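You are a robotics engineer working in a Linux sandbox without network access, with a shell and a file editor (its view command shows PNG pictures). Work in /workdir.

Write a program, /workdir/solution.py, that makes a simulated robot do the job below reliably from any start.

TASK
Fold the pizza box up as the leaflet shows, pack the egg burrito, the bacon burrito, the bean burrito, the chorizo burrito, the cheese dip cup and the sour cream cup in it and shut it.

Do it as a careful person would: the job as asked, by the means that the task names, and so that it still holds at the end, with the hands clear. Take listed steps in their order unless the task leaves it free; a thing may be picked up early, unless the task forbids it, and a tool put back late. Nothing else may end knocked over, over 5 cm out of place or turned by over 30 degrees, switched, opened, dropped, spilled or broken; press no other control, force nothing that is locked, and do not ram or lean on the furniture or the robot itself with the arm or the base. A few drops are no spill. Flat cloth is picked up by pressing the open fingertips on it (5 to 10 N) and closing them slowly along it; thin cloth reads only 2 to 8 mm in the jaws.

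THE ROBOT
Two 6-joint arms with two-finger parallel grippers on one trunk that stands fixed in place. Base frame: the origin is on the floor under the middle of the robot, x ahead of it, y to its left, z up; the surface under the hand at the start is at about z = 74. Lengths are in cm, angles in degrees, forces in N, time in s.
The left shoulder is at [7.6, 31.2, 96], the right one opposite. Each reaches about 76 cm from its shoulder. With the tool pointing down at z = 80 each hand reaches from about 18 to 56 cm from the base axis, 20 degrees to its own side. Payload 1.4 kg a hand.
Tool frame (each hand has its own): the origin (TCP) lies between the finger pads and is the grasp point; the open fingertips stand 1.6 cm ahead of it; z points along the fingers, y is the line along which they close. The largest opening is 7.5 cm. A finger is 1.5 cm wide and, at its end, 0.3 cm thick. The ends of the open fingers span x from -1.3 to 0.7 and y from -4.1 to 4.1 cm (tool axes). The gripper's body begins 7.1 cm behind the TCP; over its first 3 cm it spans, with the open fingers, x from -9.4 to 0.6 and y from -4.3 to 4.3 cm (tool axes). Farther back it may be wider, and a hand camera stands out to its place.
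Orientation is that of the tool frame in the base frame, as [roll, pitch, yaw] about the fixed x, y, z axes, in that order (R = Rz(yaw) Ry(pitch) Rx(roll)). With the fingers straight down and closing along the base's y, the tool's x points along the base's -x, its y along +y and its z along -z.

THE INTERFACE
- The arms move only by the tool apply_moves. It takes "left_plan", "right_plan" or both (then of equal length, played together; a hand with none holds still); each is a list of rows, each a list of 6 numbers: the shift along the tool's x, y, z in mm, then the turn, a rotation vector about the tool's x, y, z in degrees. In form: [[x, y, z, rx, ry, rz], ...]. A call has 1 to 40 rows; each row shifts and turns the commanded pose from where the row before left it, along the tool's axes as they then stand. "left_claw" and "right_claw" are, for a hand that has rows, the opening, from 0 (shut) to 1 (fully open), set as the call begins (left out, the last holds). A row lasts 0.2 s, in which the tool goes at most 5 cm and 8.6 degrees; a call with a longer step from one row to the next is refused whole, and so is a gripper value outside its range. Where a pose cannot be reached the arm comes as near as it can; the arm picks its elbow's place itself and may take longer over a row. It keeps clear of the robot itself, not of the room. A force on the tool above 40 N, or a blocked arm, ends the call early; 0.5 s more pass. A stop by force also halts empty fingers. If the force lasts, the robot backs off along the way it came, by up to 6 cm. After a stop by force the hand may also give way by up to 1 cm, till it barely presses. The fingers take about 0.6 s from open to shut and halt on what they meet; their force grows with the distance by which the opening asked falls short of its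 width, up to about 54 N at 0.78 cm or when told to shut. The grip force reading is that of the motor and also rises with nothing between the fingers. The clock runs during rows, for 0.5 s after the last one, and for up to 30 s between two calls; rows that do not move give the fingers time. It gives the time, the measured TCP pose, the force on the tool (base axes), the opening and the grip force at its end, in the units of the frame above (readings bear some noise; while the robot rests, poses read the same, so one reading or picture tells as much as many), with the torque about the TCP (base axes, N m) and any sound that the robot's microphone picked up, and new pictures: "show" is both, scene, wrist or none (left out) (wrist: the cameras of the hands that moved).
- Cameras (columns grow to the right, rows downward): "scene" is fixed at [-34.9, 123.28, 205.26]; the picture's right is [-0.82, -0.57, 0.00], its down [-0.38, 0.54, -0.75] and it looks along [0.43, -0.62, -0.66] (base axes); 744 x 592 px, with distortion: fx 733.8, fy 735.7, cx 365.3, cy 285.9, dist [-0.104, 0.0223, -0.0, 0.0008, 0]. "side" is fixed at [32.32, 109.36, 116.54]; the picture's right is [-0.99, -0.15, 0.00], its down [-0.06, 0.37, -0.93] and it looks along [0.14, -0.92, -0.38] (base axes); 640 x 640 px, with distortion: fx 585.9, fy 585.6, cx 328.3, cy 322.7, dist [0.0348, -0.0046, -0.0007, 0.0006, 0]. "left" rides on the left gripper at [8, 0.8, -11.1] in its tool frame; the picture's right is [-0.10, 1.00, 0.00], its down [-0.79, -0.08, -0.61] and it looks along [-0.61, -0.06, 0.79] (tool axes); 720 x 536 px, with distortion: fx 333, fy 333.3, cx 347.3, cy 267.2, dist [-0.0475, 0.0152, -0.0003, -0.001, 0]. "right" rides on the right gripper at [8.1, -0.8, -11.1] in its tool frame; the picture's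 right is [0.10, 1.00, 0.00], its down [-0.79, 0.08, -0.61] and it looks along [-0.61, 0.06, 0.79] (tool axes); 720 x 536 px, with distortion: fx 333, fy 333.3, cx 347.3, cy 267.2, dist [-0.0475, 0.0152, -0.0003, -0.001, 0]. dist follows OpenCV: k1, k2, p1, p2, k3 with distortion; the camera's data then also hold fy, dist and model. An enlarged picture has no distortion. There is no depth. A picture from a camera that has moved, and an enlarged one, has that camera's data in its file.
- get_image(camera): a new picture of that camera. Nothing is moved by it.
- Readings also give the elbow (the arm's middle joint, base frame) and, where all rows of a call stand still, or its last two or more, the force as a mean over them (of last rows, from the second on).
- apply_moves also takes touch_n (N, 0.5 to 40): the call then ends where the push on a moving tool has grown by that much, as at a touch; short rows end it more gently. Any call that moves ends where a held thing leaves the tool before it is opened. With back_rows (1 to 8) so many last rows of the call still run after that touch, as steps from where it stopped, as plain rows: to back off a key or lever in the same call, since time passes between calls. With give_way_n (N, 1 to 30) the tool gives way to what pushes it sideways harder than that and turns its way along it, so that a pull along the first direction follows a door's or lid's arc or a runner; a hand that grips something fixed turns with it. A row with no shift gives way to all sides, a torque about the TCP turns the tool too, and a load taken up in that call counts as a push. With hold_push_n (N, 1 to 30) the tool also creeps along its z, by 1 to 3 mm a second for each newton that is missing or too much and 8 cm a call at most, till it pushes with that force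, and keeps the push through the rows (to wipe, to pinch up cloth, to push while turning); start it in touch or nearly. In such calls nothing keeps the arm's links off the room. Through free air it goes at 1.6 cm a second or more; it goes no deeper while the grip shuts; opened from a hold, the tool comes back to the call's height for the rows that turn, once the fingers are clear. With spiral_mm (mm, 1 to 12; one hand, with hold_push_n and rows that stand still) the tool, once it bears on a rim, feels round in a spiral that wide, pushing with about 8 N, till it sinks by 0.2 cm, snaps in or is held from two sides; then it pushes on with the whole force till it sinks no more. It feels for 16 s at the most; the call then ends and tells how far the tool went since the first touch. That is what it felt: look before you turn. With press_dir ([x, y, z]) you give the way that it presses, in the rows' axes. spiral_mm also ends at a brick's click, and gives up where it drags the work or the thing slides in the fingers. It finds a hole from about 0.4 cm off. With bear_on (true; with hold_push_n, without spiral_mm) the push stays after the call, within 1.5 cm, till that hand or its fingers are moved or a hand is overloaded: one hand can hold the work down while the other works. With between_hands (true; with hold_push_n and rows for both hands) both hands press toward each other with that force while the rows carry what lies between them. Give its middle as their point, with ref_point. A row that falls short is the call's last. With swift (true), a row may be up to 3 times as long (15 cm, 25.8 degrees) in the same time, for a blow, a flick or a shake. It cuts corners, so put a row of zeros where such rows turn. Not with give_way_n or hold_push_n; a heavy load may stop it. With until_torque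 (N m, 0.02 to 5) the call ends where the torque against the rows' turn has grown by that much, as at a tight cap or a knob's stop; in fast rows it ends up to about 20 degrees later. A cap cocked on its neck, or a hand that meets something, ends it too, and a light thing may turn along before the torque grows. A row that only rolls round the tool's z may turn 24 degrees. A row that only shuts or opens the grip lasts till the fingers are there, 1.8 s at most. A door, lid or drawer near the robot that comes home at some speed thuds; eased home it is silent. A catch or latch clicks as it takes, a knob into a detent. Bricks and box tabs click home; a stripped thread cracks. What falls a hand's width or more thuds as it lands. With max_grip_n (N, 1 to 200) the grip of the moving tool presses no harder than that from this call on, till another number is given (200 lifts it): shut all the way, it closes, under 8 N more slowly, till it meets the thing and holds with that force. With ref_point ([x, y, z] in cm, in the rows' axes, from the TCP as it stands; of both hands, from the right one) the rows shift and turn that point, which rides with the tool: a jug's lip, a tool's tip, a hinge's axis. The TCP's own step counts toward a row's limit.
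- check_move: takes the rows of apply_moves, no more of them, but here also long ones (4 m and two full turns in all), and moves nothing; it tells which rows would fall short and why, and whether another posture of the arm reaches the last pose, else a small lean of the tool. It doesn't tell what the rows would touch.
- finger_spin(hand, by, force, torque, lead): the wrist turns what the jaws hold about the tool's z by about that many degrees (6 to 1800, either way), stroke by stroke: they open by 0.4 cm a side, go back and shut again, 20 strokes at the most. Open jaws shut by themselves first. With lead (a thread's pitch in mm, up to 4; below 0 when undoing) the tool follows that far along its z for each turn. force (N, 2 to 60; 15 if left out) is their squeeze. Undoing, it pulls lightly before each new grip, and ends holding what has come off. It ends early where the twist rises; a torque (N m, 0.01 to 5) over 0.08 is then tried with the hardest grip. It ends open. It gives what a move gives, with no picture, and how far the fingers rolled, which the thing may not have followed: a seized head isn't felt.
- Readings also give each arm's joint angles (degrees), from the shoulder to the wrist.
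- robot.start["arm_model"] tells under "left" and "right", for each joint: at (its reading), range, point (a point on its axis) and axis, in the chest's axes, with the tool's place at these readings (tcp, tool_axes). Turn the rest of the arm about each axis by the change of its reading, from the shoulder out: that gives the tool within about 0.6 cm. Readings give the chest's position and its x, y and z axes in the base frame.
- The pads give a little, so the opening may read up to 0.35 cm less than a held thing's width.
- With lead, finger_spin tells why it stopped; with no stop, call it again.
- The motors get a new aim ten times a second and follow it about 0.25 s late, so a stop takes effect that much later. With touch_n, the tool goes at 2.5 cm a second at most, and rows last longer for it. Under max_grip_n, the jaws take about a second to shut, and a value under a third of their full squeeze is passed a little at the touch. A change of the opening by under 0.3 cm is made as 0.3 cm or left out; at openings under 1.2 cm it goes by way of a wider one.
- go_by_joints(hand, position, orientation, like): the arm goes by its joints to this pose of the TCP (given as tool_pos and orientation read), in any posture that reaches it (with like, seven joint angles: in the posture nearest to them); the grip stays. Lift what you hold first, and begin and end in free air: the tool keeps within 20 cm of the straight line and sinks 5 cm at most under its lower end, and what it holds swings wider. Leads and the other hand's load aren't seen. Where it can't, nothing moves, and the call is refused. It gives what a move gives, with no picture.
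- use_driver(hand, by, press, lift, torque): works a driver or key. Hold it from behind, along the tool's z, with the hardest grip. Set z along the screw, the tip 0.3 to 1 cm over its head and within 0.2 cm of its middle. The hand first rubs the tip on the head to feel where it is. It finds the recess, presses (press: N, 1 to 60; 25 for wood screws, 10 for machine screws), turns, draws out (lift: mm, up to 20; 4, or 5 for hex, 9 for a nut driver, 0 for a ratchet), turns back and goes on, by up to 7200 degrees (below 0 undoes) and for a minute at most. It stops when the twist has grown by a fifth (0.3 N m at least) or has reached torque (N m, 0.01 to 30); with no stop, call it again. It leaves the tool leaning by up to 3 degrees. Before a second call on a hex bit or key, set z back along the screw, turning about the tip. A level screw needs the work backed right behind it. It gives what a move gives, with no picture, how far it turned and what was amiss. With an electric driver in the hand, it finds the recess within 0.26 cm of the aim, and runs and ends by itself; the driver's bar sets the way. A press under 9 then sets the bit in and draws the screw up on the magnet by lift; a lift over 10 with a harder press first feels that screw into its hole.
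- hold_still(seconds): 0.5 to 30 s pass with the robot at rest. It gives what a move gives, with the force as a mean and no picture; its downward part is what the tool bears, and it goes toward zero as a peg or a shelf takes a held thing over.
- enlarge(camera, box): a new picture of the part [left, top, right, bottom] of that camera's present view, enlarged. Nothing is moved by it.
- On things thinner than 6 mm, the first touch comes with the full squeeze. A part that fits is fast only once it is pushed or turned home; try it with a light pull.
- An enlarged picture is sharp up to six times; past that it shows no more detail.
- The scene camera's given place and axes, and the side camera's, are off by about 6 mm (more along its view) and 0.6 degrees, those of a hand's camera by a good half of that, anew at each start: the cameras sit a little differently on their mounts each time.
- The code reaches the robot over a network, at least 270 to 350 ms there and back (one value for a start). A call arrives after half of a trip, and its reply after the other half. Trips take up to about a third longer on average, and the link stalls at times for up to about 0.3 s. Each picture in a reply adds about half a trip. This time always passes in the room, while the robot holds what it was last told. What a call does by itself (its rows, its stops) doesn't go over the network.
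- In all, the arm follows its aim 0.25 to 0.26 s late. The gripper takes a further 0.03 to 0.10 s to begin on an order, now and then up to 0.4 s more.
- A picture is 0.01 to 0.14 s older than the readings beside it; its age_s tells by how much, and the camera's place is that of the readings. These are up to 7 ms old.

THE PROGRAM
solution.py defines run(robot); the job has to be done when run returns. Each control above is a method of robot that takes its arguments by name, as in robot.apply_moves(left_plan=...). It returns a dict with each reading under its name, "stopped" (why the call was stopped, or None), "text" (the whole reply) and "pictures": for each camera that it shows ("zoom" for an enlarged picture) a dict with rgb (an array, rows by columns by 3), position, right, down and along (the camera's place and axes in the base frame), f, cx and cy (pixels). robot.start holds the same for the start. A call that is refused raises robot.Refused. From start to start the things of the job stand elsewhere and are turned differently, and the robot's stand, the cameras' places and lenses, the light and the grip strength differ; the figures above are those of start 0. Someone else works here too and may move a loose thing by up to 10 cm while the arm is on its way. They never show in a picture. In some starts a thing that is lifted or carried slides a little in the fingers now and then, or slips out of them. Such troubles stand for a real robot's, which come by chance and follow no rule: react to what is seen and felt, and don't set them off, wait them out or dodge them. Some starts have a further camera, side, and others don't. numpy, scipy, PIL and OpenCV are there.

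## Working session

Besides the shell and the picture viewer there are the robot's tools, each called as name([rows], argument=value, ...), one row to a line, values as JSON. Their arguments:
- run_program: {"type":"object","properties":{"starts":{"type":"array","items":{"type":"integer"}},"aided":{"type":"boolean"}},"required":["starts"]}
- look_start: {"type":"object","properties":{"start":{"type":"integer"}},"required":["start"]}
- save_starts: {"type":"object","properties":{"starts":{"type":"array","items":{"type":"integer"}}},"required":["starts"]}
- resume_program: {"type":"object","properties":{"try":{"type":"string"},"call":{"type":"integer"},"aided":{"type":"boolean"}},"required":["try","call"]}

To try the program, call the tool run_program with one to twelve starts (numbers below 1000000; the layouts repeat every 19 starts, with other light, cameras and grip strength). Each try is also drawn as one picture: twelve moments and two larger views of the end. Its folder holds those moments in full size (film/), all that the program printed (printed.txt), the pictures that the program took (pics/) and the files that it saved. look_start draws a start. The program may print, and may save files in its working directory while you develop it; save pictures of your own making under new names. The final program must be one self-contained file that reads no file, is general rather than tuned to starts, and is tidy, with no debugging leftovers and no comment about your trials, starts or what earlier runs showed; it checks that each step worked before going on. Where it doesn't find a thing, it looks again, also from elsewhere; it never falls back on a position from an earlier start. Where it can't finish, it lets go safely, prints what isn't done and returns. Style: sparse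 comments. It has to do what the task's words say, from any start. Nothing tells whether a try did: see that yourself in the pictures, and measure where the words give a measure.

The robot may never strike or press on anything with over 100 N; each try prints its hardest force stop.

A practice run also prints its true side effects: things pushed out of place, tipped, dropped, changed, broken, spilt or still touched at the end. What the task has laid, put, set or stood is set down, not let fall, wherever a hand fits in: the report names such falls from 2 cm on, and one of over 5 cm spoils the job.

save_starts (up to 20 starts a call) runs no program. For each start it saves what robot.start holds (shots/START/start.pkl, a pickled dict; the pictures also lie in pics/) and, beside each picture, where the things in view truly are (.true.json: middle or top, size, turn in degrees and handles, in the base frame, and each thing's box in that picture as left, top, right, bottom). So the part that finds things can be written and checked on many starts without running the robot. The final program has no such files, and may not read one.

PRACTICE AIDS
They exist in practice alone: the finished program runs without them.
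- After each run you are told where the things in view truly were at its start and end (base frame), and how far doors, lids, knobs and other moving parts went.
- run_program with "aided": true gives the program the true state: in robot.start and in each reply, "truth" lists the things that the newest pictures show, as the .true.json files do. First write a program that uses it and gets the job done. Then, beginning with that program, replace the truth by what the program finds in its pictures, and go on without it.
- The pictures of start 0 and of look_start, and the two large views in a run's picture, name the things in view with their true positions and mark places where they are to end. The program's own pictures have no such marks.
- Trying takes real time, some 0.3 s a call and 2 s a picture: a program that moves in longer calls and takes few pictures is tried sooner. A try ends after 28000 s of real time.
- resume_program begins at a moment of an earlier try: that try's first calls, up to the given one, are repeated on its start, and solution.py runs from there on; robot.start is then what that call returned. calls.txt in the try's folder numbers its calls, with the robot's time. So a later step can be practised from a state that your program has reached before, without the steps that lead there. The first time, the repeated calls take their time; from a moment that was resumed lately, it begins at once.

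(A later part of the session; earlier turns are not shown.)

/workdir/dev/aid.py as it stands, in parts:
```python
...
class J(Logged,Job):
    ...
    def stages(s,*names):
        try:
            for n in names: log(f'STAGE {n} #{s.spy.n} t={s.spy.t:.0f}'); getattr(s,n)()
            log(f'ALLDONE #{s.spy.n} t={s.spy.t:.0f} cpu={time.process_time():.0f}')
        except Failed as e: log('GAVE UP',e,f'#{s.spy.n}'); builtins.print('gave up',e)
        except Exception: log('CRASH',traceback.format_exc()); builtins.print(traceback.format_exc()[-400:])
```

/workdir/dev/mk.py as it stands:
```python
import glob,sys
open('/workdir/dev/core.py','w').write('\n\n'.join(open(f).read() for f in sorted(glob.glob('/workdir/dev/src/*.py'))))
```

```bash
cd /workdir; cat dev/src/8_lid.py dev/src/9_pack.py dev/src/z_job.py; cat dev/aid.py
```

```text
# ---------------------------------------------------------------- folding the lid

# How each edge of the lid is pinched: where, from which slants, and the angles between which it is turned.
PINCHES = {'near wing': ([(17.2, 2.7)], (-90, -75, -60, -45, -30), 45, 105),
           'far wing': ([(-17.2, 2.7)], (90, 75, 60, 45, 30), 45, 105),
           'flap': ([(0, 2.5), (-4, 2.5), (4, 2.5)], (0, -20, 20, -40, 40), 0, 105)}


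class Lid(Tray):
    """The leaflet's steps for the back wall, the lid, its wings and its flap."""

    @property
    def slope(self):
        return self.angle('back') + self.angle('lid')

    def hold_front(self, holder, avoid, moves=()):
        return self.grip_wall(holder, self.wall_way(holder, ['front'], (0, -4, 4), moves, list(avoid)))

    def lid_way(self, slopes, radius):
        """Ways of a shut hand that pushes the lid from behind, while the lid stands at these slopes."""
        slopes = np.array(slopes, float)
        angles = np.tile(self.angles, (len(slopes), 1))
        angles[:, NAMES.index('back')] = np.minimum(slopes * .85, 90)
        angles[:, NAMES.index('lid')] = slopes - angles[:, NAMES.index('back')]
        frames = self.box @ panel_frames(angles)[:, NAMES.index('lid')]
        u, swing, roll, least = grid((0, -4, 4), range(-45, 46, 15), range(0, 360, 15), (25, 35, 45))
        drop = np.clip(slopes - 90, least[:, None], 55)
        R = rot(self.box) @ turn(UP, swing[:, None]) @ turn(U, drop - 90) @ turn(UP, roll[:, None]) @ DOWN
        ways = touch(at(frames, u[:, None, None] * U + np.multiply.outer(radius, V) - UP * .5), R)
        return ways, abs(swing) * .015 + abs(u) * .1 + least * .02 + 2 * abs(R[:, 0, 2, 0]), frames[:, :3, 2]

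    def raise_lid(self):
        """Tip the box to get a finger under the lid, and stand the back wall up with it."""
        arm, holder = self.left, self.right
        ways, cost, normals = self.lid_way(np.linspace(12, 95, 7), 22.5)
        ways = np.concatenate([pose(self.box[:3, 1] * 7 + UP) @ ways[:, :1], ways], 1)
        way = ways[self.pick_way(arm, ways, cost, others=[], skip=LID)]
        tilt = self.box @ pose(V * -10.8, turn(U, 15)) @ pose(V * 10.8) @ inverse(self.box)
        self.park(arm)
        grip = self.hold_front(holder, way[::2], [tilt])
        self.travel(arm, way[0], 0)
        self.move(holder, [blend(grip, tilt @ grip, .5), tilt @ grip], 4)
        self.move(arm, way[1], 6)
        self.move(holder, [blend(grip, tilt @ grip, .5), grip, holder.pushing(grip, -UP * 8)], 4)
        self.move(arm, arm.pushing(way[2:], normals[1:]), 3)
        self.move(arm, way[-2::-1], 2)
        self.expect('back', 18)
        self.expect('lid', 2)
        self.inspect(arm, 'back')

    def lid_edge(self, panel):
        """Crease a wing or the flap while the other hand holds the front wall."""
        arm, holder = self.left, self.right
        if holder.opening > 2 or holder.opening < .3:
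            self.hold_front(holder, [])
        spots = near_spots(self.spot, (0, -3, 3), (0, -4), (0, -4, 4, -8, 8, -12, 12))
        spot = self.best_spot(spots, lambda: self.pinch_way(arm, panel, *PINCHES[panel], [])[0])
        self.carry(holder, spot, 8)
        self.inspect(arm, 'back')
        self.pinch_fold(arm, panel, *PINCHES[panel])
        self.inspect(arm, panel)

    def rocked(self, degrees):
        """The box's place once the tray has tipped back about its rear crease."""
        tipped = self.box @ pose(V * 10.66, turn(U, -degrees)) @ pose(V * -10.66)
        return np.array([*pos(tipped), self.place[3] - degrees, *self.place[4:]])

    def lid_press_way(self, holder, wings):
        """The way of a shut hand that presses the lid flat on the table, clear of the hand at the wings."""
        place = self.place
        frames = np.array([box_pose(self.rocked(self.slope * share)) for share in np.linspace(0, 1, 5)])
        frames = frames @ panel_frames(self.angles)[NAMES.index('lid')]
        self.place = self.rocked(self.slope)
        sweeps = [self.sweep_way(self.other(holder), wing, []) for wing in wings]
        R, lean = stances((0, 12, 24, 36, 45))
        u, s = grid((0, -2, 2), (9, 6, 3))
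        spots = at(frames, np.column_stack([u, s, u * 0 + .2])[:, None])
        spots = np.concatenate([spots[:, :1] + UP * 4, spots], 1)
        ways = touch(spots[:, None], R[:, None]).reshape(-1, 6, 4, 4)
        best, score = self.choose(holder, ways[:, [0, -1]], (lean * .02 + (9 - s[:, None]) * .2).ravel(), np.outer([0, -22], UP),
                                  others=[T for sweep in sweeps for T in sweep[1][1::3]], skip=['lid'])
        self.place = place
        return min(score, *(sweep[0] for sweep in sweeps)), ways[best]

    def square_wings(self, wings):
        arm, holder = self.left, self.right
        way = self.viable(holder, self.lid_press_way(holder, wings))
        self.park(arm)
        self.travel(holder, way[0], 0)
        self.move(holder, [*way[1:], holder.pushing(way[-1], -UP * 22)], 3)
        self.place = self.rocked(self.slope)
        for wing in wings:
            self.overfold(arm, wing)
        self.park(arm)
        self.move(holder, way[::-1], 2)
        self.place = place_of(self.rocked(self.place[3])[[0, 1, 5]])
        self.park(holder)
        self.inspect(arm, 'back', *WINGS)

    def tuck_way(self):
        """Ways of a shut hand whose flat side pushes the flap's edge in behind the front wall."""
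        u, swing, lean = grid((0, 3, -3, 5, -5), (0, -12, 12), range(-30, 31, 10))
        R = rot(self.box) @ turn(V, lean) @ upright(90 + swing)
        points = u[:, None, None] * U + [(0, -17, 12), (0, -14, 7.8), (0, -12.3, 7.6), (0, -11.2, 7.), (0, -10.1, 6.6), (0, -9., 6.5)]
        return touch(at(self.box, points), R[:, None], (.55, 0, 1.6)), abs(u) * .1 + abs(swing) * .05 + abs(lean) * .03

    def shut(self):
        """Swing the lid over with one hand, tuck the flap in with the other, and press the lid home."""
        arm, tucker = self.left, self.right
        slopes = np.array([self.slope - 7, 22, 35, 50, 70, 90, 110, 130, 150, 160, 170, 180])
        radii = np.array([18.3, 18.3, 18, 17.5, 16.5, 15, 13, 11, 10, 10, 10, 10])
        tucks, cost = self.tuck_way()
        tuck = tucks[self.pick_way(tucker, tucks, cost, skip=NAMES, others=[])]
        ways, cost, normals = self.lid_way(slopes, radii)
        ways = np.concatenate([pose(self.box[:3, 1] * 6 + UP * 2) @ ways[:, :1], ways], 1)
        apart = self.own_room(arm, ways[:, -3:], 0, [tuck[-1]])[0].min(1)
        way = ways[self.pick_way(arm, ways, cost - np.minimum(apart, 1) * 3, others=[], skip=LID)]
        loaded = arm.pushing(way[1:], normals * (22 / radii)[:, None])
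        self.park(tucker)
        self.travel(arm, way[0], 0)
        self.move(arm, way[1], 6)
        self.move(arm, loaded[1:9], 3)
        self.expect('back', 90)
        self.expect('lid', 60)
        self.travel(tucker, tuck[0], 0)
        self.move(arm, loaded[9], 3)
        self.settle(tucker, tuck[1])
        self.move(tucker, tucker.pushing(tuck[2:], np.outer((.5, 2, 3.5, 5), self.box[:3, 1])), 5)
        self.move(arm, arm.pushing(way[[11, 11, 12]], normals[[10, 10, 11]] * np.array([[6], [9], [9]])), 6)
        self.move(tucker, [tuck[2], tuck[0]], 3)
        self.move(arm, arm.pushing(way[-1], normals[-1] * 15), 4)
        self.lift_off(arm)
        self.expect('lid', 90)
        self.expect('flap', 90)
        self.park(arm)
        self.inspect(tucker, 'lid', 'flap')
# ---------------------------------------------------------------- the food

# Where each thing goes in the box frame.
BERTHS = dict(zip(BURRITOS + CUPS, [(-2.9, 7.7), (-2.9, 3.), (-2.9, -1.7), (-2.9, -6.3), (6., 4.2), (6., -3.6)]))


def grasps(name):
    """Tool poses for taking and for setting down a thing that stands at the origin, and what speaks against each."""
    if name in BURRITOS:
        heading, pitch, roll = grid((0, 180), range(-54, 55, 6), range(-48, 49, 6))
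    else:
        heading, pitch, roll = grid(range(0, 360, 10), range(-55, 56, 5), (0, -10, 10))
    R = turn(UP, heading) @ turn(U, roll) @ turn(V, pitch) @ DOWN
    middle = UP * (1.8 if name in BURRITOS else 2.4)
    depth = np.minimum(.8, (middle[2] - .4 - 2 * sin(abs(roll))) / cos(roll))
    spot = TIP - np.outer(np.maximum(depth, .2), UP)
    level = turn(UP, heading) @ turn(V, pitch) @ DOWN
    return touch(middle, R, spot), touch(middle, level, spot), (pitch / 30) ** 2 + (roll / (20 if name in BURRITOS else 8)) ** 2


def core_of(name):
    """The middles of balls that fill the thing."""
    return np.outer((-3.5, 0, 3.5) if name in BURRITOS else (0,), U) + UP * 1.9


def graded(room, cost):
    return np.minimum(room, 1.5) - cost + np.where(room < 0, room * 10 - 30, 0)


class Packer(Lid):
    """Moving the food."""

    def taking(self, arm, name, spot):
        """The score of each grasp for taking the thing up at the spot."""
        holds, _, cost = grasps(name)
        grips = flat(*spot) @ holds
        ways = np.stack([grips @ pose(UP * -7), grips, pose(UP * 3) @ grips], 1)
        return graded(self.room(arm, ways, 6., skip=[name], free=0, others=[]).min(1), cost)

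    def setting(self, arm, name, spot, berth):
        """The score of each grasp for setting the thing down at the spot."""
        ways = pose(np.outer([8, .9] if berth else [4, 0], UP)) @ flat(*spot) @ grasps(name)[1][:, None]
        skip = [name, *(self.packed if berth else ())]
        return graded(self.room(arm, ways, 4.7 if berth else 6., skip=skip, free=6 * berth, others=[]).min(1), 0)

    def transfer_plan(self, name, spots, berth):
        """The best hand, grasp and spot for moving the thing; earlier spots are preferred."""
        plans = []
        for arm in self.arms:
            taking = self.taking(arm, name, self.items[name])
            for i, spot in enumerate(spots if taking.max() > -60 else ()):
                for extra in (0, 180) if name in BURRITOS else range(0, 360, 45):
                    scores = taking + self.setting(arm, name, spot + UP * extra, berth) - i * .1
                    plans.append((scores.max(), arm, scores.argmax(), spot + UP * extra * (name in BURRITOS), flat(*spot + UP * extra)))
        if not plans:
            raise Failed(f'the {name} is out of reach')
        return max(plans, key=lambda plan: plan[0])

    def take(self, arm, name, hold):
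        known = self.items[name]
        self.travel(arm, flat(*known) @ hold @ pose(UP * -7), 7.)
        arm.bias = np.zeros(3)
        spot, like = self.sight(self.view(arm), name, known, 12)
        spot[2] = known[2] + (spot[2] - known[2] + 90) % 180 - 90
        if like < .3 or norm((spot - known) / [1, 1, 8]) > 3:
            self.seek(name)
            raise Failed(f'the {name} has moved')
        self.items[name] = spot
        grip = flat(*spot) @ hold
        self.move(arm, grip @ pose(UP * -4), opening=6.2)
        self.settle(arm, grip @ pose(UP * -3.5))
        self.move(arm, arm.goal @ pose(UP * 3.5), 6)
        self.move(arm, arm.goal, 9, 0, 5.5)
        arm.load = np.column_stack([at(inverse(hold), core_of(name)), np.full(len(core_of(name)), 2.2)])
        del self.items[name]
        self.move(arm, pose(UP * 3) @ grip, 5)

    def transfer(self, name, spots, berth=False):
        score, arm, grasp, spot, frame = self.transfer_plan(name, spots, berth)
        hold, rest = (poses[self.viable(arm, (score, grasp))] for poses in grasps(name)[:2])
        end, source = pose(UP * (.9 if berth else .1)) @ frame @ rest, self.items[name]
        self.park(self.other(arm))
        try:
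            self.take(arm, name, hold)
            if arm.opening > 3:
                self.travel(arm, pose(UP * (7 if berth else 3)) @ end)
            if arm.opening > 3:
                end = self.aim(arm, end) if berth else end
                self.settle(arm, pose(UP * 3) @ end)
                self.move(arm, pose(UP * -3) @ arm.goal, 5)
        except Failed:
            if arm.load is None or arm.opening > 3:
                self.items.setdefault(name, source)
                raise
        held, arm.load = arm.opening > 3, None
        self.items[name] = spot if held else np.array([*pos(arm.pose)[:2], source[2]])
        self.set_grip(arm, arm.opening + (.7 if berth else 2) if held else 5.)
        self.move(arm, pose(UP * 7) @ arm.goal, 4)
        if not held:
            self.seek(name)
            raise Failed(f'the {name} slipped')
        return arm

    def work_blocks(self):
        """Where the card and the hands go while the box is folded."""
        blocks = [(flat(*spot) @ pose(V * 9.5), np.array([18, 33.5, 9])) for spot in np.linspace(self.spot, FLAT_SPOT, 4)]
        return blocks + [(flat(38, 9, 0), np.array([22, 39, 9]))]

    def in_the_way(self):
        return [name for name, spot in self.items.items()
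                if min(block_gap(at(flat(*spot), core_of(name)), 2.2, block) for block in self.work_blocks()) < 0]

    def set_aside(self):
        """Move one of the things that are in the way to a free part of the table."""
        name = max(self.in_the_way(), key=lambda one: max(self.taking(arm, one, self.items[one]).max() for arm in self.arms))
        side = 1 if self.items[name][1] > 8 else -1
        spots = np.column_stack(grid(range(24, 60, 2), np.arange(34, 68, 2) * side, range(0, 180, 30 if name in BURRITOS else 180)))
        cores = at(flat(*spots.T)[:, None], core_of(name))
        gap = np.min([block_gap(cores, 2.2, block) for block in [self.leaflet, *self.item_blocks([name])]], 0)
        outside = np.min([block_gap(cores, 2.2, block) for block in self.work_blocks()], 0)
        x, y, _ = np.moveaxis(at(flat(*spots.T)[:, None], RING * 7.5) - GROUND[0, 0], -1, 0).round().astype(int)
        bare = self.bare[x, y]
        cost = (abs(norm(spots[:, :2] - (6, 30 * side)) - 38) * .1 + np.maximum(4.5 - gap, 0) * 3 + np.maximum(1.5 - outside, 0) * 4
                + np.maximum(12 - bare.sum(1), 0) ** 2 * .5 + abs(spots[:, 1]) * .02 + 100 * (gap < 1))
        self.transfer(name, spots[np.argsort(cost)[:12:2]])

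    def berth(self, name):
        return np.array([*at(self.box, np.array([*BERTHS[name], 0]))[:2], self.place[5]])

    def pack(self, name):
        self.transfer(name, [self.berth(name)], True)
        self.packed.append(name)
# ---------------------------------------------------------------- the job

class Job(Packer):
    """The steps in their order, each tried again until it is seen to have worked."""

    def below(self, panels, angle):
        return [panel for panel in panels if self.angle(panel) < angle]

    def let_go(self):
        for arm in sorted(self.arms, key=lambda one: -pos(one.pose)[2]):
            if pos(arm.pose)[2] < TABLE + 14:
                self.lift_off(arm, 4.5 if .08 < arm.opening < 4.5 else None)
        self.place = place_of(self.spot)
        for arm in self.arms:
            self.park(arm)

    def achieve(self, what, missing, step, panels=(), tries=4, needed=True):
        upset = False
        for attempt in range(tries + 1):
            try:
                if upset:
                    self.let_go()
                    self.inspect(self.right, *panels)
                upset = False
                if not missing():
                    return
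                if attempt < tries:
                    step()
            except Failed as trouble:
                print(f'{what}: {trouble}')
                upset = True
        if needed:
            raise Failed(what)

    def go_to(self, spot):
        def best():
            return self.best_spot(near_spots(spot, (0, -2, 2, -4), (0, -3, 3), (0, 6, -6, 12)), lambda: 0)

        self.achieve('moving the box', lambda: norm((best() - self.spot) / [1, 1, 2]) > 2.5, lambda: self.shift_box(best()), needed=False)

    def square(self, what, panels, least, needed=True):
        self.achieve(what, lambda: self.below(panels, least), lambda: self.square_up(self.below(panels, least)), panels, 2 + 2 * needed, needed)

    def fold_tray(self):
        self.achieve('clearing the table', self.in_the_way, self.set_aside, tries=12, needed=False)
        self.achieve('raising the side walls', lambda: self.below(SIDES, 50), self.side_wall, SIDES, 12)
        self.go_to(FLAT_SPOT)
        self.square('squaring the side walls', SIDES, 84, False)
        self.square('folding the front ears', FRONT_EARS, 72)
        self.achieve('raising the front wall', lambda: self.below(['front'], 28), self.front_wall, FRONT)
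        self.achieve('locking the front wall', lambda: self.below(FRONT, 76), self.lock_front, FRONT)
        self.firm = SIDES + FRONT_EARS + FRONT
        for panel in self.firm:
            self.expect(panel, 90)

    def fold_lid(self):
        self.go_to(TRAY_SPOT)
        self.square('folding the back ears', BACK_EARS, 72)
        self.achieve('raising the back wall', lambda: self.slope < 6, self.raise_lid, ['back'])
        for panel in PINCHES:
            self.achieve(f'folding the {panel}', lambda: self.below([panel], 30), lambda: self.lid_edge(panel), [panel])
        self.let_go()
        self.go_to(TRAY_SPOT)
        self.achieve('squaring the wings', lambda: self.below(WINGS, 84), lambda: self.square_wings(self.below(WINGS, 84)), WINGS, 3)

    def fill(self):
        self.go_to(TRAY_SPOT)
        for name in SIZES:
            self.achieve(f'packing the {name}', lambda: name not in self.packed, lambda: self.pack(name), tries=6)

    def close(self):
        self.achieve('shutting the box', lambda: self.slope < 172, self.shut, ['lid'])

    def work(self):
        try:
            for stage in (self.explore, self.fold_tray, self.fold_lid, self.fill, self.close):
                stage()
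        except (Failed, self.robot.Refused) as trouble:
            print(f'Not done: {trouble}, and what comes after it.')
        self.let_go()


def run(robot):
    Job(robot).work()
"""practice harness: logging, truth, resume"""
import sys,pickle,glob,time,builtins,copy,traceback
sys.path.insert(0,'/workdir/dev')
import core
from core import *
np.set_printoptions(suppress=True,precision=1,linewidth=200)
TN={'far side':'right side','near side':'left side','far front ear':'right front ear','far back ear':'right back ear','near front ear':'left front ear','near back ear':'left back ear','front':'front wall','top':'wall top','inner':'inner wall','back':'back wall','lid':'lid','far wing':'right lid wing','near wing':'left lid wing','flap':'lid flap'}
SHORT={n:''.join(w[0] for w in n.split()) if ' ' in n else n for n in NAMES}
_log=open('log.txt','w'); _txt=open('text.txt','w')
def log(*a): builtins.print(*a,file=_log,flush=True)
core.print=lambda *a,**k:(log('PRINT',*a),builtins.print(*a,**k))
def fmt(angles,least=1.5): return ' '.join(f'{SHORT[n]}={a:.0f}' for n,a in zip(NAMES,angles) if abs(a)>least)
class Spy:
    def __init__(s,robot):
        s.r=robot; s.start=robot.start; s.Refused=robot.Refused; s.n=0; s.truth={}; s.fresh=set(); s.take(robot.start); s.cell=None; s.t=robot.start['t']
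    def take(s,r):
        if r.get('truth'): s.fresh={t['name'] for t in r['truth']}
        for t in r.get('truth') or []: s.truth[t['name']]=t
        s.t=r.get('t',getattr(s,'t',0)) or getattr(s,'t',0)
    def __getattr__(s,name):
        def call(**k):
            r=getattr(s.r,name)(**k); s.n+=1; s.last=r; s.take(r); builtins.print('#',s.n,name,r['text'],file=_txt,flush=True)
            if name=='apply_moves':
                extra=[l for l in r['text'].split('\n') if l and not l.startswith(('left_','right_','t:','chest','head','left joints','right joints','stops so far'))]
                if extra: log('   TXT',s.n,extra)
            return r
        return call
    def state(s):
        t=s.truth.get('pizza box')
        if not t: return None,None
        return np.array([*t['centre'][:2],74,0,0,t['yaw']],float),np.array([s.truth.get('pizza box '+TN.get(n,''),{}).get('now',0) for n in NAMES],float)
    def items(s): return {n:np.array([*t['centre'][:2],t.get('yaw',0)],float) for n,t in s.truth.items() if n in SIZES}
class Logged:
    quiet=False; tag=''; peek=(); mute=0
    def __init__(s,robot,resume=None):
        s.spy=Spy(robot); s.old=None
        if robot.start['t']>0:
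            for f in sorted(glob.glob('/workdir/runs/*/state.pkl'))[::-1]:
                S=[]; fh=open(f,'rb')
                try:
                    while 1: S.append(pickle.load(fh))
                except EOFError: pass
                c=[x for x in S if x[0]<=robot.start['t']+.06]
                if c and robot.start['t']-c[-1][0]<8 and all(norm(robot.start[b.name+'_tool_pos']-pos(b.reading))<.3 for b in c[-1][2]['arms']):
                    s.old=c[-1]; log('resumed from',f,c[-1][1]); break
            else: log('resumed without state')
        super().__init__(s.spy); s.spy.cell=s
        if s.old:
            for a,b in zip(s.arms,s.old[2]['arms']): b.__dict__={**a.__dict__,**b.__dict__}
            s.__dict__.update(s.old[2])
        s.spy.n+=resume or 0
        s.fh=open('state.pkl','wb')
    def take_over(s,arm):
        if not s.old or hasattr(s,'fh'): super().take_over(arm)
    def save(s):
        pickle.dump((s.spy.t,s.spy.n,{k:v for k,v in s.__dict__.items() if k not in('robot','spy','fh','tag','quiet','old','mute','peek','seen')}),s.fh); s.fh.flush()
    def move(s,arm,*a,**k):
        ok=super().move(arm,*a,**k); s.save(); f=sys._getframe(1); names=[]
        while f and len(names)<2: names.append(f'{f.f_code.co_name}:{f.f_lineno}'); f=f.f_back
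        if s.peek and names[0].split(':')[0] in s.peek: s.robot.get_image(camera=arm.name); s.record(arm.name,s.spy.last['pictures'][arm.name]); s.save(); names[0]+=' ['+fmt(s.spy.state()[1])+']'
        if not s.quiet:
            B=inverse(s.box) if s.place is not None else np.eye(4)
            log(f"#{s.spy.n} {'<'.join(names)} {arm.name[0]} tip={at(B@arm.pose,TIP)} F={rot(B)@arm.force()} w={arm.opening:.2f} g={arm.grip:.0f}"+('' if ok else ' STOP'))
        return ok
    def record(s,camera,picture,**more):
        arm=getattr(s,camera,None); p=dict(picture); p['rgb']=cv2.imencode('.jpg',p['rgb'],[cv2.IMWRITE_JPEG_QUALITY,97,cv2.IMWRITE_JPEG_SAMPLING_FACTOR,cv2.IMWRITE_JPEG_SAMPLING_FACTOR_444])[1]
        pickle.dump(dict(n=s.spy.n,camera=camera,picture=p,reading=arm and arm.reading,shift=arm and arm.shift,opening=arm and arm.opening,force=arm and arm.force(),truth=s.spy.state(),fresh=s.spy.fresh,items=s.spy.items(),raw=s.spy.truth.get('pizza box'),**more),open(f'look_{s.spy.n:04d}.pkl','wb'))
def load(run,pat='*'):
    for f in sorted(glob.glob(f'/workdir/runs/{run}*/look_{pat}.pkl')):
        d=pickle.load(open(f,'rb')); d['picture']['rgb']=cv2.imdecode(d['picture']['rgb'],1); d['file']=f; yield d
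class J(Logged,Job):
    def view(s,arm):
        v=super().view(arm); s.seen=s.spy.n; s.both=getattr(s,'both',set())|s.spy.fresh
        s.record(arm.name,s.spy.last['pictures'][arm.name],place=None if s.place is None else s.place.copy(),angles=s.angles.copy(),firm=s.firm,known=dict(s.items),arms=copy.deepcopy(s.arms)); s.save(); return v
    def true_text(s):
        pl,an=s.spy.state()
        if pl is None: return ''
        an=[a if 'pizza box '+TN.get(n,'') in s.spy.fresh else 0 for n,a in zip(NAMES,an)]
        return f" | TRUE {pl[[0,1,5]]} t{s.spy.truth['pizza box']['tilt']} {fmt(an)}"
    def match(s,*a):
        f=super().match(*a); s.fitted=[(int(x.agree),int(x.disagree)) for x in f]; return f
    def aim(s,arm,way):
        try: return super().aim(arm,way)
        finally: s.save(); log(f'#{s.seen} AIM {arm.name[0]} {s.fitted} {s.spot} b={arm.bias} {fmt(s.angles)}'+s.true_text())
    def inspect(s,arm,*panels):
        s.both=set(); n=s.spy.n; before=(s.place.copy(),s.angles.copy()); super().inspect(arm,*panels); s.spy.fresh=s.both; s.save()
        pickle.dump((n,s.spy.n,panels,before,s.spy.state(),s.both),open(f'insp_{s.spy.n:04d}.pkl','wb'))
        log(f'#{s.seen} LOOK {arm.name[0]} {s.fitted} {s.spot} b={arm.bias} {fmt(s.angles)}'+s.true_text())
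    def tune(s,views):
        ok=super().tune(views); log('TUNE',ok,len(views),s.spot,*[f'{a.offsets} {a.shift} {a.white*100}' for a in s.arms],s.true_text()); return ok
    def confirm(s,name,guess,*a):
        ok=super().confirm(name,guess,*a); log(f'#{s.seen} CONFIRM',name,ok,guess,s.items.get(name),'| TRUE',s.spy.items().get(name)); s.save(); return ok
    def choose(s,arm,ways,*a,**k):
        b,sc=super().choose(arm,ways,*a,**k); f=sys._getframe(1)
        if f.f_code.co_name=='pick_way': f=f.f_back
        if s.mute or f.f_code.co_name in('park','watch','overlook') and sc>-20: return b,sc
        R=rot(ways[b,min(1,ways.shape[1]-1)]); log(f'   choose {f.f_code.co_name} {arm.name[0]} {sc:.1f} z={np.round(R[:,2],2).tolist()} x={np.round(R[:,0],2).tolist()}'); return b,sc
    def best_spot(s,*a):
        s.mute=1; r=super().best_spot(*a); s.mute=0; log('   spot',r); return r
    def transfer_plan(s,name,*a):
        r=super().transfer_plan(name,*a); log(f'   transfer {name} {r[1].name} {r[0]:.1f} from {s.items[name]} to {r[3]}'); return r
    def achieve(s,what,missing,step,*a,**k):
        def logged():
            log(f'STEP {what} #{s.spy.n} t={s.spy.t:.0f} cpu={time.process_time():.0f}'); step()
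        return super().achieve(what,missing,logged,*a,**k)
    def stages(s,*names):
        try:
            for n in names: log(f'STAGE {n} #{s.spy.n} t={s.spy.t:.0f}'); getattr(s,n)()
            log(f'ALLDONE #{s.spy.n} t={s.spy.t:.0f} cpu={time.process_time():.0f}')
        except Failed as e: log('GAVE UP',e,f'#{s.spy.n}'); builtins.print('gave up',e)
        except Exception: log('CRASH',traceback.format_exc()); builtins.print(traceback.format_exc()[-400:])
```

```bash
cd /workdir; cat > solution.py <<'EOF'
import sys; sys.path.insert(0,'/workdir/dev')
from aid import *
def run(robot):
    s=J(robot); s.peek=('lock_front',); s.stages('explore','fold_tray')
EOF
python3 dev/mk.py
```

```text
(no output)
```

run_program(starts=[10,3,5,12], aided=true)

```text
start 10: the program ran to its end; ended at 818 s after 339 calls; force stops 0; side effects: none; picture: runs/075_start10/film.png
truly, at the start (base frame, cm): pizza box middle [39.1, -0.7, 74.1], turned 25.0 degrees; egg burrito middle [30.6, -44.4, 75.8], turned -110.0 degrees; pizza box inside top [39.0, -0.6, 74.3], turned 25.0 degrees; bacon burrito middle [26.3, -29.7, 75.8], turned 110.0 degrees; bean burrito middle [58.6, -35.5, 75.8], turned 59.0 degrees; chorizo burrito middle [43.3, -40.5, 75.8], turned 118.0 degrees; cheese dip cup middle [61.8, 28.2, 75.7], turned -179.0 degrees; sour cream cup middle [72.3, 32.2, 75.7], turned -144.0 degrees; pizza box right lid wing middle [38.5, 28.5, 74.1], turned to 0.0 degrees (shut 90.0, open 0.0); pizza box lid flap middle [22.6, 34.4, 74.1], turned to 0.0 degrees (shut 90.0, open 0.0); pizza box lid middle [27.9, 23.1, 74.1], turned to 0.0 degrees (shut 90.0, open 0.0); pizza box right back ear middle [45.2, 16.7, 74.1], turned to 0.0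 degrees (shut 90.0, open 0.0); pizza box left lid wing middle [17.0, 18.4, 74.1], turned to 0.0 degrees (shut 90.0, open 0.0); pizza box back wall middle [33.4, 11.4, 74.1], turned to -0.0 degrees (shut 90.0, open 0.0); peg tin middle [38.0, -94.0, 76.2], turned -90.0 degrees; pizza box left front ear middle [33.1, -18.2, 74.1], turned to -0.0 degrees (shut 90.0, open 0.0)
truly, at the end (base frame, cm): pizza box middle [32.9, 3.0, 74.1], turned -11.0 degrees; egg burrito middle [30.6, -44.4, 75.8], turned -110.0 degrees; pizza box inside top [32.9, 3.2, 74.3], turned -11.0 degrees; bacon burrito middle [36.9, -54.7, 75.8], turned 32.0 degrees; bean burrito middle [58.6, -35.5, 75.8], turned 59.0 degrees; chorizo burrito middle [43.3, -40.5, 75.8], turned 118.0 degrees; cheese dip cup middle [61.8, 28.2, 75.7], turned -179.0 degrees; sour cream cup middle [72.3, 32.2, 75.7], turned -144.0 degrees; pizza box inner wall middle [29.3, -15.5, 76.2], turned to 21.9 degrees (shut 90.0, open 0.0); pizza box wall top middle [29.8, -13.1, 74.3], turned to 18.1 degrees (shut 90.0, open 0.0); pizza box right front ear middle [38.3, -9.0, 77.2], turned to 80.9 degrees (shut 90.0, open 0.0); pizza box front wall middle [30.3, -10.1, 74.2], turned to 0.6 degrees (shut 90.0, open 0.0); pizza box left front ear middle [20.0, -7.9, 76.9], turned to 1.9 degrees (shut 90.0, open 0.0); pizza box left lid wing middle [26.3, 31.5, 74.2], turned to 0.4 degrees (shut 90.0, open 0.0); pizza box lid flap middle [40.3, 41.1, 74.2], turned to -0.0 degrees (shut 90.0, open 0.0); pizza box right side middle [43.1, 1.1, 76.9], turned to 84.3 degrees (shut 90.0, open 0.0)
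truly, parts that move: pizza box right lid wing turns from 90 (shut) to 0 (open) degrees: 0 at the start, 0 to 1.4 on the way, 1.3 at the end; pizza box lid flap turns from 90 (shut) to 0 (open) degrees: 0 at the start, 0 to 0 on the way, -0 at the end; pizza box lid turns from 90 (shut) to 0 (open) degrees: 0 at the start, -0.3 to 1 on the way, -0 at the end; pizza box right back ear turns from 90 (shut) to 0 (open) degrees: 0 at the start, -17 to 0.6 on the way, -3.8 at the end; pizza box left lid wing turns from 90 (shut) to 0 (open) degrees: 0 at the start, 0 to 0.4 on the way, 0.4 at the end; pizza box back wall turns from 90 (shut) to 0 (open) degrees: -0 at the start, -1.4 to 2.3 on the way, 0 at the end; pizza box left front ear turns from 90 (shut) to 0 (open) degrees: -0 at the start, -27.7 to 16.8 on the way, 1.9 at the end; pizza box left back ear turns from 90 (shut) to 0 (open) degrees: 0 at the start, -27.7 to 0.1 on the way, -10.4 at the end
squaring the side walls: a stop made both hands give way
gave up raising the front wall

start 3: the program ran to its end; ended at 875 s after 347 calls; force stops 0; side effects: none; picture: runs/075_start3/film.png
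truly, at the start (base frame, cm): pizza box middle [37.5, -8.5, 74.1], turned -2.0 degrees; egg burrito middle [23.7, -48.9, 75.8], turned 69.0 degrees; pizza box inside top [37.5, -8.3, 74.3], turned -2.0 degrees; bacon burrito middle [33.8, -44.9, 75.8], turned -94.0 degrees; bean burrito middle [40.6, -39.4, 75.8], turned -94.0 degrees; chorizo burrito middle [55.8, -41.3, 75.8], turned 90.0 degrees; cheese dip cup middle [50.5, 36.0, 75.7], turned -174.0 degrees; sour cream cup middle [40.5, 38.2, 75.7], turned 90.0 degrees; pizza box lid flap middle [38.7, 30.3, 74.1], turned to 0.0 degrees (shut 90.0, open 0.0); pizza box left lid wing middle [26.4, 18.6, 74.1], turned to 0.0 degrees (shut 90.0, open 0.0); pizza box lid middle [38.3, 17.9, 74.1], turned to 0.0 degrees (shut 90.0, open 0.0); pizza box right lid wing middle [50.2, 17.9, 74.1], turned to 0.0 degrees (shut 90.0, open 0.0); pizza box inner wall middle [36.9, -28.0, 74.2], turned to -0.0 degrees (shut 90.0, open 0.0); pizza box left front ear middle [24.2, -21.3, 74.1], turned to 0.0 degrees (shut 90.0, open 0.0); pizza box wall top middle [37.0, -25.0, 74.2], turned to -0.0 degrees (shut 90.0, open 0.0); pizza box left back ear middle [25.0, 5.2, 74.1], turned to 0.0 degrees (shut 90.0, open 0.0)
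truly, at the end (base frame, cm): pizza box middle [32.2, 3.5, 74.2], turned -8.0 degrees; egg burrito middle [23.7, -48.9, 75.8], turned 69.0 degrees; pizza box inside top [32.2, 3.7, 74.3], turned -8.0 degrees; bacon burrito middle [33.8, -44.9, 75.8], turned -94.0 degrees; bean burrito middle [40.6, -39.4, 75.8], turned -94.0 degrees; chorizo burrito middle [55.8, -41.3, 75.8], turned 90.0 degrees; cheese dip cup middle [35.7, 51.9, 75.7], turned -174.0 degrees; sour cream cup middle [26.3, 55.9, 75.7], turned 90.0 degrees; pizza box lid flap middle [37.8, 41.9, 74.2], turned to 0.4 degrees (shut 90.0, open 0.0); pizza box left lid wing middle [24.3, 31.6, 74.2], turned to 0.3 degrees (shut 90.0, open 0.0); pizza box lid middle [36.0, 29.5, 74.1], turned to 0.0 degrees (shut 90.0, open 0.0); pizza box left back ear middle [23.6, 18.1, 76.9], turned to -5.6 degrees (shut 90.0, open 0.0); pizza box right lid wing middle [47.8, 28.2, 74.2], turned to 0.3 degrees (shut 90.0, open 0.0); pizza box back wall middle [34.2, 16.8, 74.2], turned to -0.1 degrees (shut 90.0, open 0.0); pizza box inner wall middle [29.4, -15.8, 74.3], turned to 0.7 degrees (shut 90.0, open 0.0); pizza box right back ear middle [44.9, 15.0, 76.8], turned to -7.0 degrees (shut 90.0, open 0.0)
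truly, parts that move: pizza box lid flap turns from 90 (shut) to 0 (open) degrees: 0 at the start, 0 to 0.4 on the way, 0.4 at the end; pizza box left lid wing turns from 90 (shut) to 0 (open) degrees: 0 at the start, 0 to 0.3 on the way, 0.3 at the end; pizza box lid turns from 90 (shut) to 0 (open) degrees: 0 at the start, -0.1 to 1.2 on the way, 0 at the end; pizza box right lid wing turns from 90 (shut) to 0 (open) degrees: 0 at the start, 0 to 0.3 on the way, 0.3 at the end; pizza box inner wall turns from 90 (shut) to 0 (open) degrees: -0 at the start, -0 to 1.6 on the way, 0.7 at the end; pizza box left front ear turns from 90 (shut) to 0 (open) degrees: 0 at the start, -18.8 to 20.5 on the way, 8.1 at the end; pizza box wall top turns from 90 (shut) to 0 (open) degrees: -0 at the start, -0 to 2.7 on the way, 0.6 at the end; pizza box left back ear turns from 90 (shut) to 0 (open) degrees: 0 at the start, -19.1 to 0.2 on the way, -5.6 at the end
raising the side walls: the left hand could not reach its aim
squaring the side walls: a stop made both hands give way
squaring the side walls: a stop made both hands give way
folding the front ears: the right hand has no room
folding the front ears: the right hand could not reach its aim
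folding the front ears: the right hand could not reach its aim
folding the front ears: the right hand could not reach its aim
gave up folding the front ears

start 5: the program ran to its end; ended at 824 s after 325 calls; force stops 1, the hardest at 40 N; side effects: order box lid is still touched; picture: runs/075_start5/film.png
truly, at the start (base frame, cm): pizza box middle [36.9, -4.1, 74.1], turned 5.0 degrees; egg burrito middle [29.9, -45.0, 75.8], turned -155.0 degrees; pizza box inside top [36.9, -4.0, 74.3], turned 5.0 degrees; bacon burrito middle [24.2, -33.4, 75.8], turned 7.0 degrees; bean burrito middle [41.0, -36.3, 75.8], turned -84.0 degrees; chorizo burrito middle [52.3, -29.5, 75.8], turned 122.0 degrees; cheese dip cup middle [56.1, 22.3, 75.7], turned 148.0 degrees; sour cream cup middle [54.5, 46.3, 75.7], turned 77.0 degrees; pizza box lid flap middle [33.5, 34.5, 74.1], turned to 0.0 degrees (shut 90.0, open 0.0); pizza box lid middle [34.6, 22.1, 74.1], turned to 0.0 degrees (shut 90.0, open 0.0); pizza box right lid wing middle [46.4, 23.5, 74.1], turned to 0.0 degrees (shut 90.0, open 0.0); pizza box left lid wing middle [22.7, 21.4, 74.1], turned to 0.0 degrees (shut 90.0, open 0.0); peg tin middle [33.0, -94.0, 76.2], turned -90.0 degrees; pizza box back wall middle [35.7, 9.3, 74.1], turned to -0.0 degrees (shut 90.0, open 0.0); pizza box right back ear middle [48.6, 10.2, 74.1], turned to 0.0 degrees (shut 90.0, open 0.0); pizza box inner wall middle [38.7, -23.6, 74.1], turned to -0.0 degrees (shut 90.0, open 0.0)
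truly, at the end (base frame, cm): pizza box middle [34.1, -1.0, 74.2], turned -8.0 degrees; egg burrito middle [29.9, -45.0, 75.8], turned -155.0 degrees; pizza box inside top [34.1, -0.9, 74.3], turned -8.0 degrees; bacon burrito middle [24.2, -33.4, 75.8], turned 7.0 degrees; bean burrito middle [42.2, -37.3, 75.8], turned -32.0 degrees; chorizo burrito middle [33.1, -52.8, 75.8], turned 28.0 degrees; cheese dip cup middle [37.5, 50.7, 75.7], turned 149.0 degrees; sour cream cup middle [31.9, 58.3, 75.7], turned 75.0 degrees; pizza box back wall middle [36.0, 12.3, 74.1], turned to -0.1 degrees (shut 90.0, open 0.0); pizza box lid middle [37.8, 25.0, 74.1], turned to 0.1 degrees (shut 90.0, open 0.0); pizza box left front ear middle [20.7, -12.1, 76.9], turned to -32.7 degrees (shut 90.0, open 0.0); pizza box right back ear middle [46.4, 10.6, 76.9], turned to -3.8 degrees (shut 90.0, open 0.0); pizza box right lid wing middle [49.6, 23.7, 74.2], turned to 0.7 degrees (shut 90.0, open 0.0); pizza box left back ear middle [24.3, 13.3, 76.9], turned to -32.7 degrees (shut 90.0, open 0.0); pizza box left lid wing middle [26.0, 27.1, 74.2], turned to 0.3 degrees (shut 90.0, open 0.0); pizza box left side middle [24.0, 0.4, 76.9], turned to 90.3 degrees (shut 90.0, open 0.0)
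truly, parts that move: pizza box lid flap turns from 90 (shut) to 0 (open) degrees: 0 at the start, 0 to 0 on the way, 0 at the end; pizza box lid turns from 90 (shut) to 0 (open) degrees: 0 at the start, -0.1 to 0.1 on the way, 0.1 at the end; pizza box right lid wing turns from 90 (shut) to 0 (open) degrees: 0 at the start, 0 to 0.8 on the way, 0.7 at the end; pizza box left lid wing turns from 90 (shut) to 0 (open) degrees: 0 at the start, 0 to 0.3 on the way, 0.3 at the end; pizza box back wall turns from 90 (shut) to 0 (open) degrees: -0 at the start, -0.2 to 0.4 on the way, -0.1 at the end; pizza box right back ear turns from 90 (shut) to 0 (open) degrees: 0 at the start, -17.3 to 0.2 on the way, -3.8 at the end; pizza box inner wall turns from 90 (shut) to 0 (open) degrees: -0 at the start, -0 to -0 on the way, -0 at the end; pizza box left back ear turns from 90 (shut) to 0 (open) degrees: 0 at the start, -66.5 to 0.3 on the way, -32.7 at the end
raising the side walls: the right hand could not reach its aim
raising the side walls: the right hand could not reach its aim
squaring the side walls: a stop made both hands give way
folding the front ears: the right hand could not reach its aim
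folding the front ears: the right hand could not reach its aim
folding the front ears: the right hand could not reach its aim
folding the front ears: the right hand could not reach its aim
folding the front ears: the right hand could not reach its aim
gave up folding the front ears

start 12: the program ran to its end; ended at 1121 s after 464 calls; force stops 0; side effects: none; picture: runs/075_start12/film.png
truly, at the start (base frame, cm): pizza box middle [42.4, 4.9, 74.1], turned 25.0 degrees; egg burrito middle [23.3, -27.3, 75.8], turned 67.0 degrees; pizza box inside top [42.3, 5.0, 74.3], turned 25.0 degrees; bacon burrito middle [33.0, -33.0, 75.8], turned -87.0 degrees; bean burrito middle [45.8, -33.4, 75.8], turned -81.0 degrees; chorizo burrito middle [54.0, -26.2, 75.8], turned 93.0 degrees; cheese dip cup middle [59.8, 47.0, 75.7], turned -111.0 degrees; sour cream cup middle [42.2, 47.1, 75.7], turned 170.0 degrees; pizza box left front ear middle [36.3, -12.6, 74.1], turned to -0.0 degrees (shut 90.0, open 0.0); pizza box wall top middle [49.4, -10.1, 74.1], turned to -0.0 degrees (shut 90.0, open 0.0); pizza box inner wall middle [50.7, -12.8, 74.1], turned to -0.0 degrees (shut 90.0, open 0.0); pizza box front wall middle [48.1, -7.3, 74.1], turned to -0.0 degrees (shut 90.0, open 0.0); pizza box lid flap middle [25.8, 39.9, 74.1], turned to 0.0 degrees (shut 90.0, open 0.0); pizza box left side middle [30.7, -0.6, 74.1], turned to 0.0 degrees (shut 90.0, open 0.0); pizza box lid middle [31.1, 28.7, 74.1], turned to 0.0 degrees (shut 90.0, open 0.0); pizza box right lid wing middle [41.7, 34.1, 74.1], turned to 0.0 degrees (shut 90.0, open 0.0)
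truly, at the end (base frame, cm): pizza box middle [34.7, 3.5, 74.1], turned -4.0 degrees; egg burrito middle [30.2, -38.3, 75.8], turned 58.0 degrees; pizza box inside top [34.7, 3.7, 74.3], turned -4.0 degrees; bacon burrito middle [39.6, -45.9, 75.8], turned 180.0 degrees; bean burrito middle [46.1, -36.1, 75.8], turned -31.0 degrees; chorizo burrito middle [30.3, -54.2, 75.8], turned 120.0 degrees; cheese dip cup middle [26.2, 61.3, 75.7], turned -108.0 degrees; sour cream cup middle [35.7, 55.3, 75.7], turned 170.0 degrees; pizza box inner wall middle [33.2, -15.2, 76.3], turned to 23.0 degrees (shut 90.0, open 0.0); pizza box lid flap middle [37.6, 42.2, 74.2], turned to 0.0 degrees (shut 90.0, open 0.0); pizza box left lid wing middle [24.8, 31.0, 74.2], turned to 1.3 degrees (shut 90.0, open 0.0); pizza box wall top middle [33.4, -13.0, 74.3], turned to 20.8 degrees (shut 90.0, open 0.0); pizza box left front ear middle [23.4, -9.0, 76.9], turned to 2.4 degrees (shut 90.0, open 0.0); pizza box front wall middle [33.6, -9.9, 74.2], turned to 0.4 degrees (shut 90.0, open 0.0); pizza box right front ear middle [41.4, -7.9, 77.2], turned to 78.7 degrees (shut 90.0, open 0.0); pizza box lid middle [36.6, 29.7, 74.2], turned to -0.2 degrees (shut 90.0, open 0.0)
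truly, parts that move: pizza box left front ear turns from 90 (shut) to 0 (open) degrees: -0 at the start, -48 to 24.2 on the way, 2.4 at the end; pizza box wall top turns from 90 (shut) to 0 (open) degrees: -0 at the start, -0.1 to 45.4 on the way, 20.8 at the end; pizza box inner wall turns from 90 (shut) to 0 (open) degrees: -0 at the start, -0.1 to 47.6 on the way, 23 at the end; pizza box front wall turns from 90 (shut) to 0 (open) degrees: -0 at the start, -8.2 to 1.8 on the way, 0.4 at the end; pizza box lid flap turns from 90 (shut) to 0 (open) degrees: 0 at the start, 0 to 0 on the way, 0 at the end; pizza box left side turns from 90 (shut) to 0 (open) degrees: 0 at the start, 0 to 152.2 on the way, 85.2 at the end; pizza box lid turns from 90 (shut) to 0 (open) degrees: 0 at the start, -0.2 to 1 on the way, -0.2 at the end; pizza box right lid wing turns from 90 (shut) to 0 (open) degrees: 0 at the start, 0 to 0.4 on the way, 0.4 at the end
moving the box: the left hand could not reach its aim
moving the box: the right hand could not reach its aim
moving the box: the right hand could not reach its aim
moving the box: the right hand could not reach its aim
moving the box: the right hand could not reach its aim
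squaring the side walls: a stop made both hands give way
raising the front wall: the left hand could not reach its aim
gave up raising the front wall
```

```bash
cd /workdir; dev/lg 075_start10 0:999 'STEP|LOOK|PRINT|TXT|STOP|GAVE|choose|spot' | cut -c1-260
```

```text
== 075_start10
STEP clearing the table #48 t=132 cpu=31
STEP raising the side walls #65 t=170 cpu=33
 choose wedge_plan l 0.3 z=[0.05, 0.02, -1.0] x=[-0.4, 0.91, 0.0]
 choose wedge_plan r -6.2 z=[-0.13, 0.41, -0.91] x=[-0.39, 0.82, 0.42]
 choose wedge_plan l -0.6 z=[0.09, -0.33, -0.94] x=[-0.4, 0.85, -0.34]
 choose wedge_plan r -504.1 z=[-0.24, 0.44, -0.86] x=[-0.33, 0.8, 0.5]
 choose wedge_plan l 0.3 z=[0.05, 0.02, -1.0] x=[-0.4, 0.91, 0.0]
 choose wedge_plan r -6.2 z=[-0.13, 0.41, -0.91] x=[-0.39, 0.82, 0.42]
 choose wedge_plan l -0.6 z=[0.09, -0.33, -0.94] x=[-0.4, 0.85, -0.34]
 choose wedge_plan r -504.1 z=[-0.24, 0.44, -0.86] x=[-0.33, 0.8, 0.5]
#99 LOOK l [(208, 2), (191, 1)] [40.9 -0.3 25.3] b=[0. -0. -0.2] ns=71 | TRUE [40.1 0.5 26. ] t0 ns=71
STEP raising the side walls #99 t=249 cpu=36
 choose wedge_plan l -0.6 z=[0.1, -0.33, -0.94] x=[-0.42, 0.84, -0.34]
 choose wedge_plan r -615.7 z=[-0.25, 0.43, -0.86] x=[-0.35, 0.79, 0.5]
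 choose wedge_plan l -0.6 z=[0.1, -0.33, -0.94] x=[-0.42, 0.84, -0.34]
 choose wedge_plan r -615.7 z=[-0.25, 0.43, -0.86] x=[-0.35, 0.79, 0.5]
#130 LOOK l [(218, 1), (179, 9)] [39.3 0.2 24.9] b=[0. -0. -0.] fs=71 ns=69 | TRUE [38.5 0.9 26. ] t0 fs=71 ns=70
 spot [38. 0. 0.]
STEP moving the box #130 t=325 cpu=39
 spot [38. 0. 0.]
 choose wall_way l 2.5 z=[0.0, 0.0, -1.0] x=[-0.42, 0.91, 0.0]
 choose wall_way r 2.5 z=[0.0, 0.0, -1.0] x=[0.42, -0.91, 0.0]
#142 LOOK l [(237, 0), (224, 4)] [37.2 0.3 1.3] b=[-0. -0. 0.] fs=71 ns=71 | TRUE [36.5 0.7 3. ] t0 fs=71 ns=71
 spot [38. 0. 0.]
STEP squaring the side walls #142 t=353 cpu=42
 choose sweep_way r 1.5 z=[-0.25, 0.43, -0.87] x=[0.19, -0.85, -0.48]
 choose sweep_way r 2.8 z=[0.25, 0.43, -0.87] x=[-0.97, 0.06, -0.25]
 choose press_way l 1.0 z=[-0.0, -0.41, -0.91] x=[-0.87, 0.46, -0.2]
 choose sweep_way r 1.5 z=[-0.25, 0.43, -0.87] x=[0.19, -0.85, -0.48]
 choose sweep_way r 2.8 z=[0.25, 0.43, -0.87] x=[-0.97, 0.06, -0.25]
 TXT 197 ['stopped in row 2 (right hand): the arm was blocked (hand on something outside); the commanded pose is now the measured one']
PRINT squaring the side walls: a stop made both hands give way
#207 LOOK r [(294, 29), (223, 35)] [34.9 0.3 -3.7] b=[-0. 0. 0.] fs=84 ns=87 | TRUE [34.6 0.7 -2. ] t0 fs=84 ns=86 ffe=-4 nfe=-10 nbe=-10
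STEP folding the front ears #207 t=479 cpu=59
 choose sweep_way r 0.7 z=[-0.34, 0.0, -0.94] x=[-0.24, 0.97, 0.09]
 choose sweep_way r 2.3 z=[0.0, -0.0, -1.0] x=[-0.26, 0.97, -0.0]
 choose press_way l 1.8 z=[0.0, 0.0, -1.0] x=[-0.5, -0.87, 0.0]
 choose sweep_way r 0.7 z=[-0.34, 0.0, -0.94] x=[-0.24, 0.97, 0.09]
 choose sweep_way r 2.3 z=[0.0, -0.0, -1.0] x=[-0.26, 0.97, -0.0]
#255 LOOK r [(249, 29), (269, 22)] [35.1 -0. -3.6] b=[0. 0. -0.3] fs=80 ns=88 ffe=82 nfe=88 | TRUE [34.7 0.7 -2. ] t0 fs=78 ns=86 ffe=81 nfe=2 nbe=-10
STEP raising the front wall #255 t=577 cpu=69
 choose front_way r 2.5 z=[0.04, 0.71, -0.71] x=[-1.0, 0.06, 0.0]
 choose wall_way l 2.4 z=[0.0, 0.0, -1.0] x=[0.06, 1.0, 0.0]
#276 LOOK r [(333, 56), (228, 11)] [34.4 1. -6.9] b=[0. 0. 0.] fs=82 ns=84 ffe=82 nfe=88 front=7 top=10 inner=18 | TRUE [34.6 1.4 -5. ] t0 ns=79 ffe=81 nfe=2 top=17 inner=20
STEP raising the front wall #276 t=633 cpu=72
 choose front_way r 2.1 z=[-0.09, 0.71, -0.7] x=[-0.99, -0.0, 0.12]
 choose wall_way l 2.4 z=[0.0, 0.0, -1.0] x=[0.12, 0.99, 0.0]
#297 LOOK r [(341, 49), (298, 37)] [34.1 1.4 -8.4] b=[-0. 0. 0.] fs=85 ns=79 ffe=82 nfe=88 front=2 top=12 inner=25 | TRUE [33.7 2. -7. ] t0 ffe=81 nfe=2 top=18 inner=22
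STEP raising the front wall #297 t=694 cpu=76
 choose front_way r 1.7 z=[-0.24, 0.71, -0.66] x=[-0.96, -0.1, 0.24]
 choose wall_way l 2.4 z=[0.0, 0.0, -1.0] x=[0.15, 0.99, 0.0]
#318 LOOK r [(312, 48), (295, 35)] [33.6 1.8 -10.6] b=[-0. 0. 0.] fs=85 ns=79 ffe=82 nfe=87 top=12 inner=26 | TRUE [33.3 2.5 -9. ] t0 ffe=81 nfe=2 top=18 inner=22
STEP raising the front wall #318 t=753 cpu=79
 choose front_way r 1.7 z=[-0.21, 0.72, -0.66] x=[-0.97, -0.07, 0.24]
 choose wall_way l 2.4 z=[0.0, 0.0, -1.0] x=[0.18, 0.98, 0.0]
#339 LOOK r [(244, 10), (266, 46)] [33.2 2.4 -12.5] b=[-0. 0. -0.1] fs=85 ns=79 ffe=82 nfe=88 front=2 top=9 inner=30 | TRUE [32.9 3. -11. ] t0 fs=84 ns=79 ffe=81 nfe=2 top=18 inner=22
GAVE UP raising the front wall #339
```

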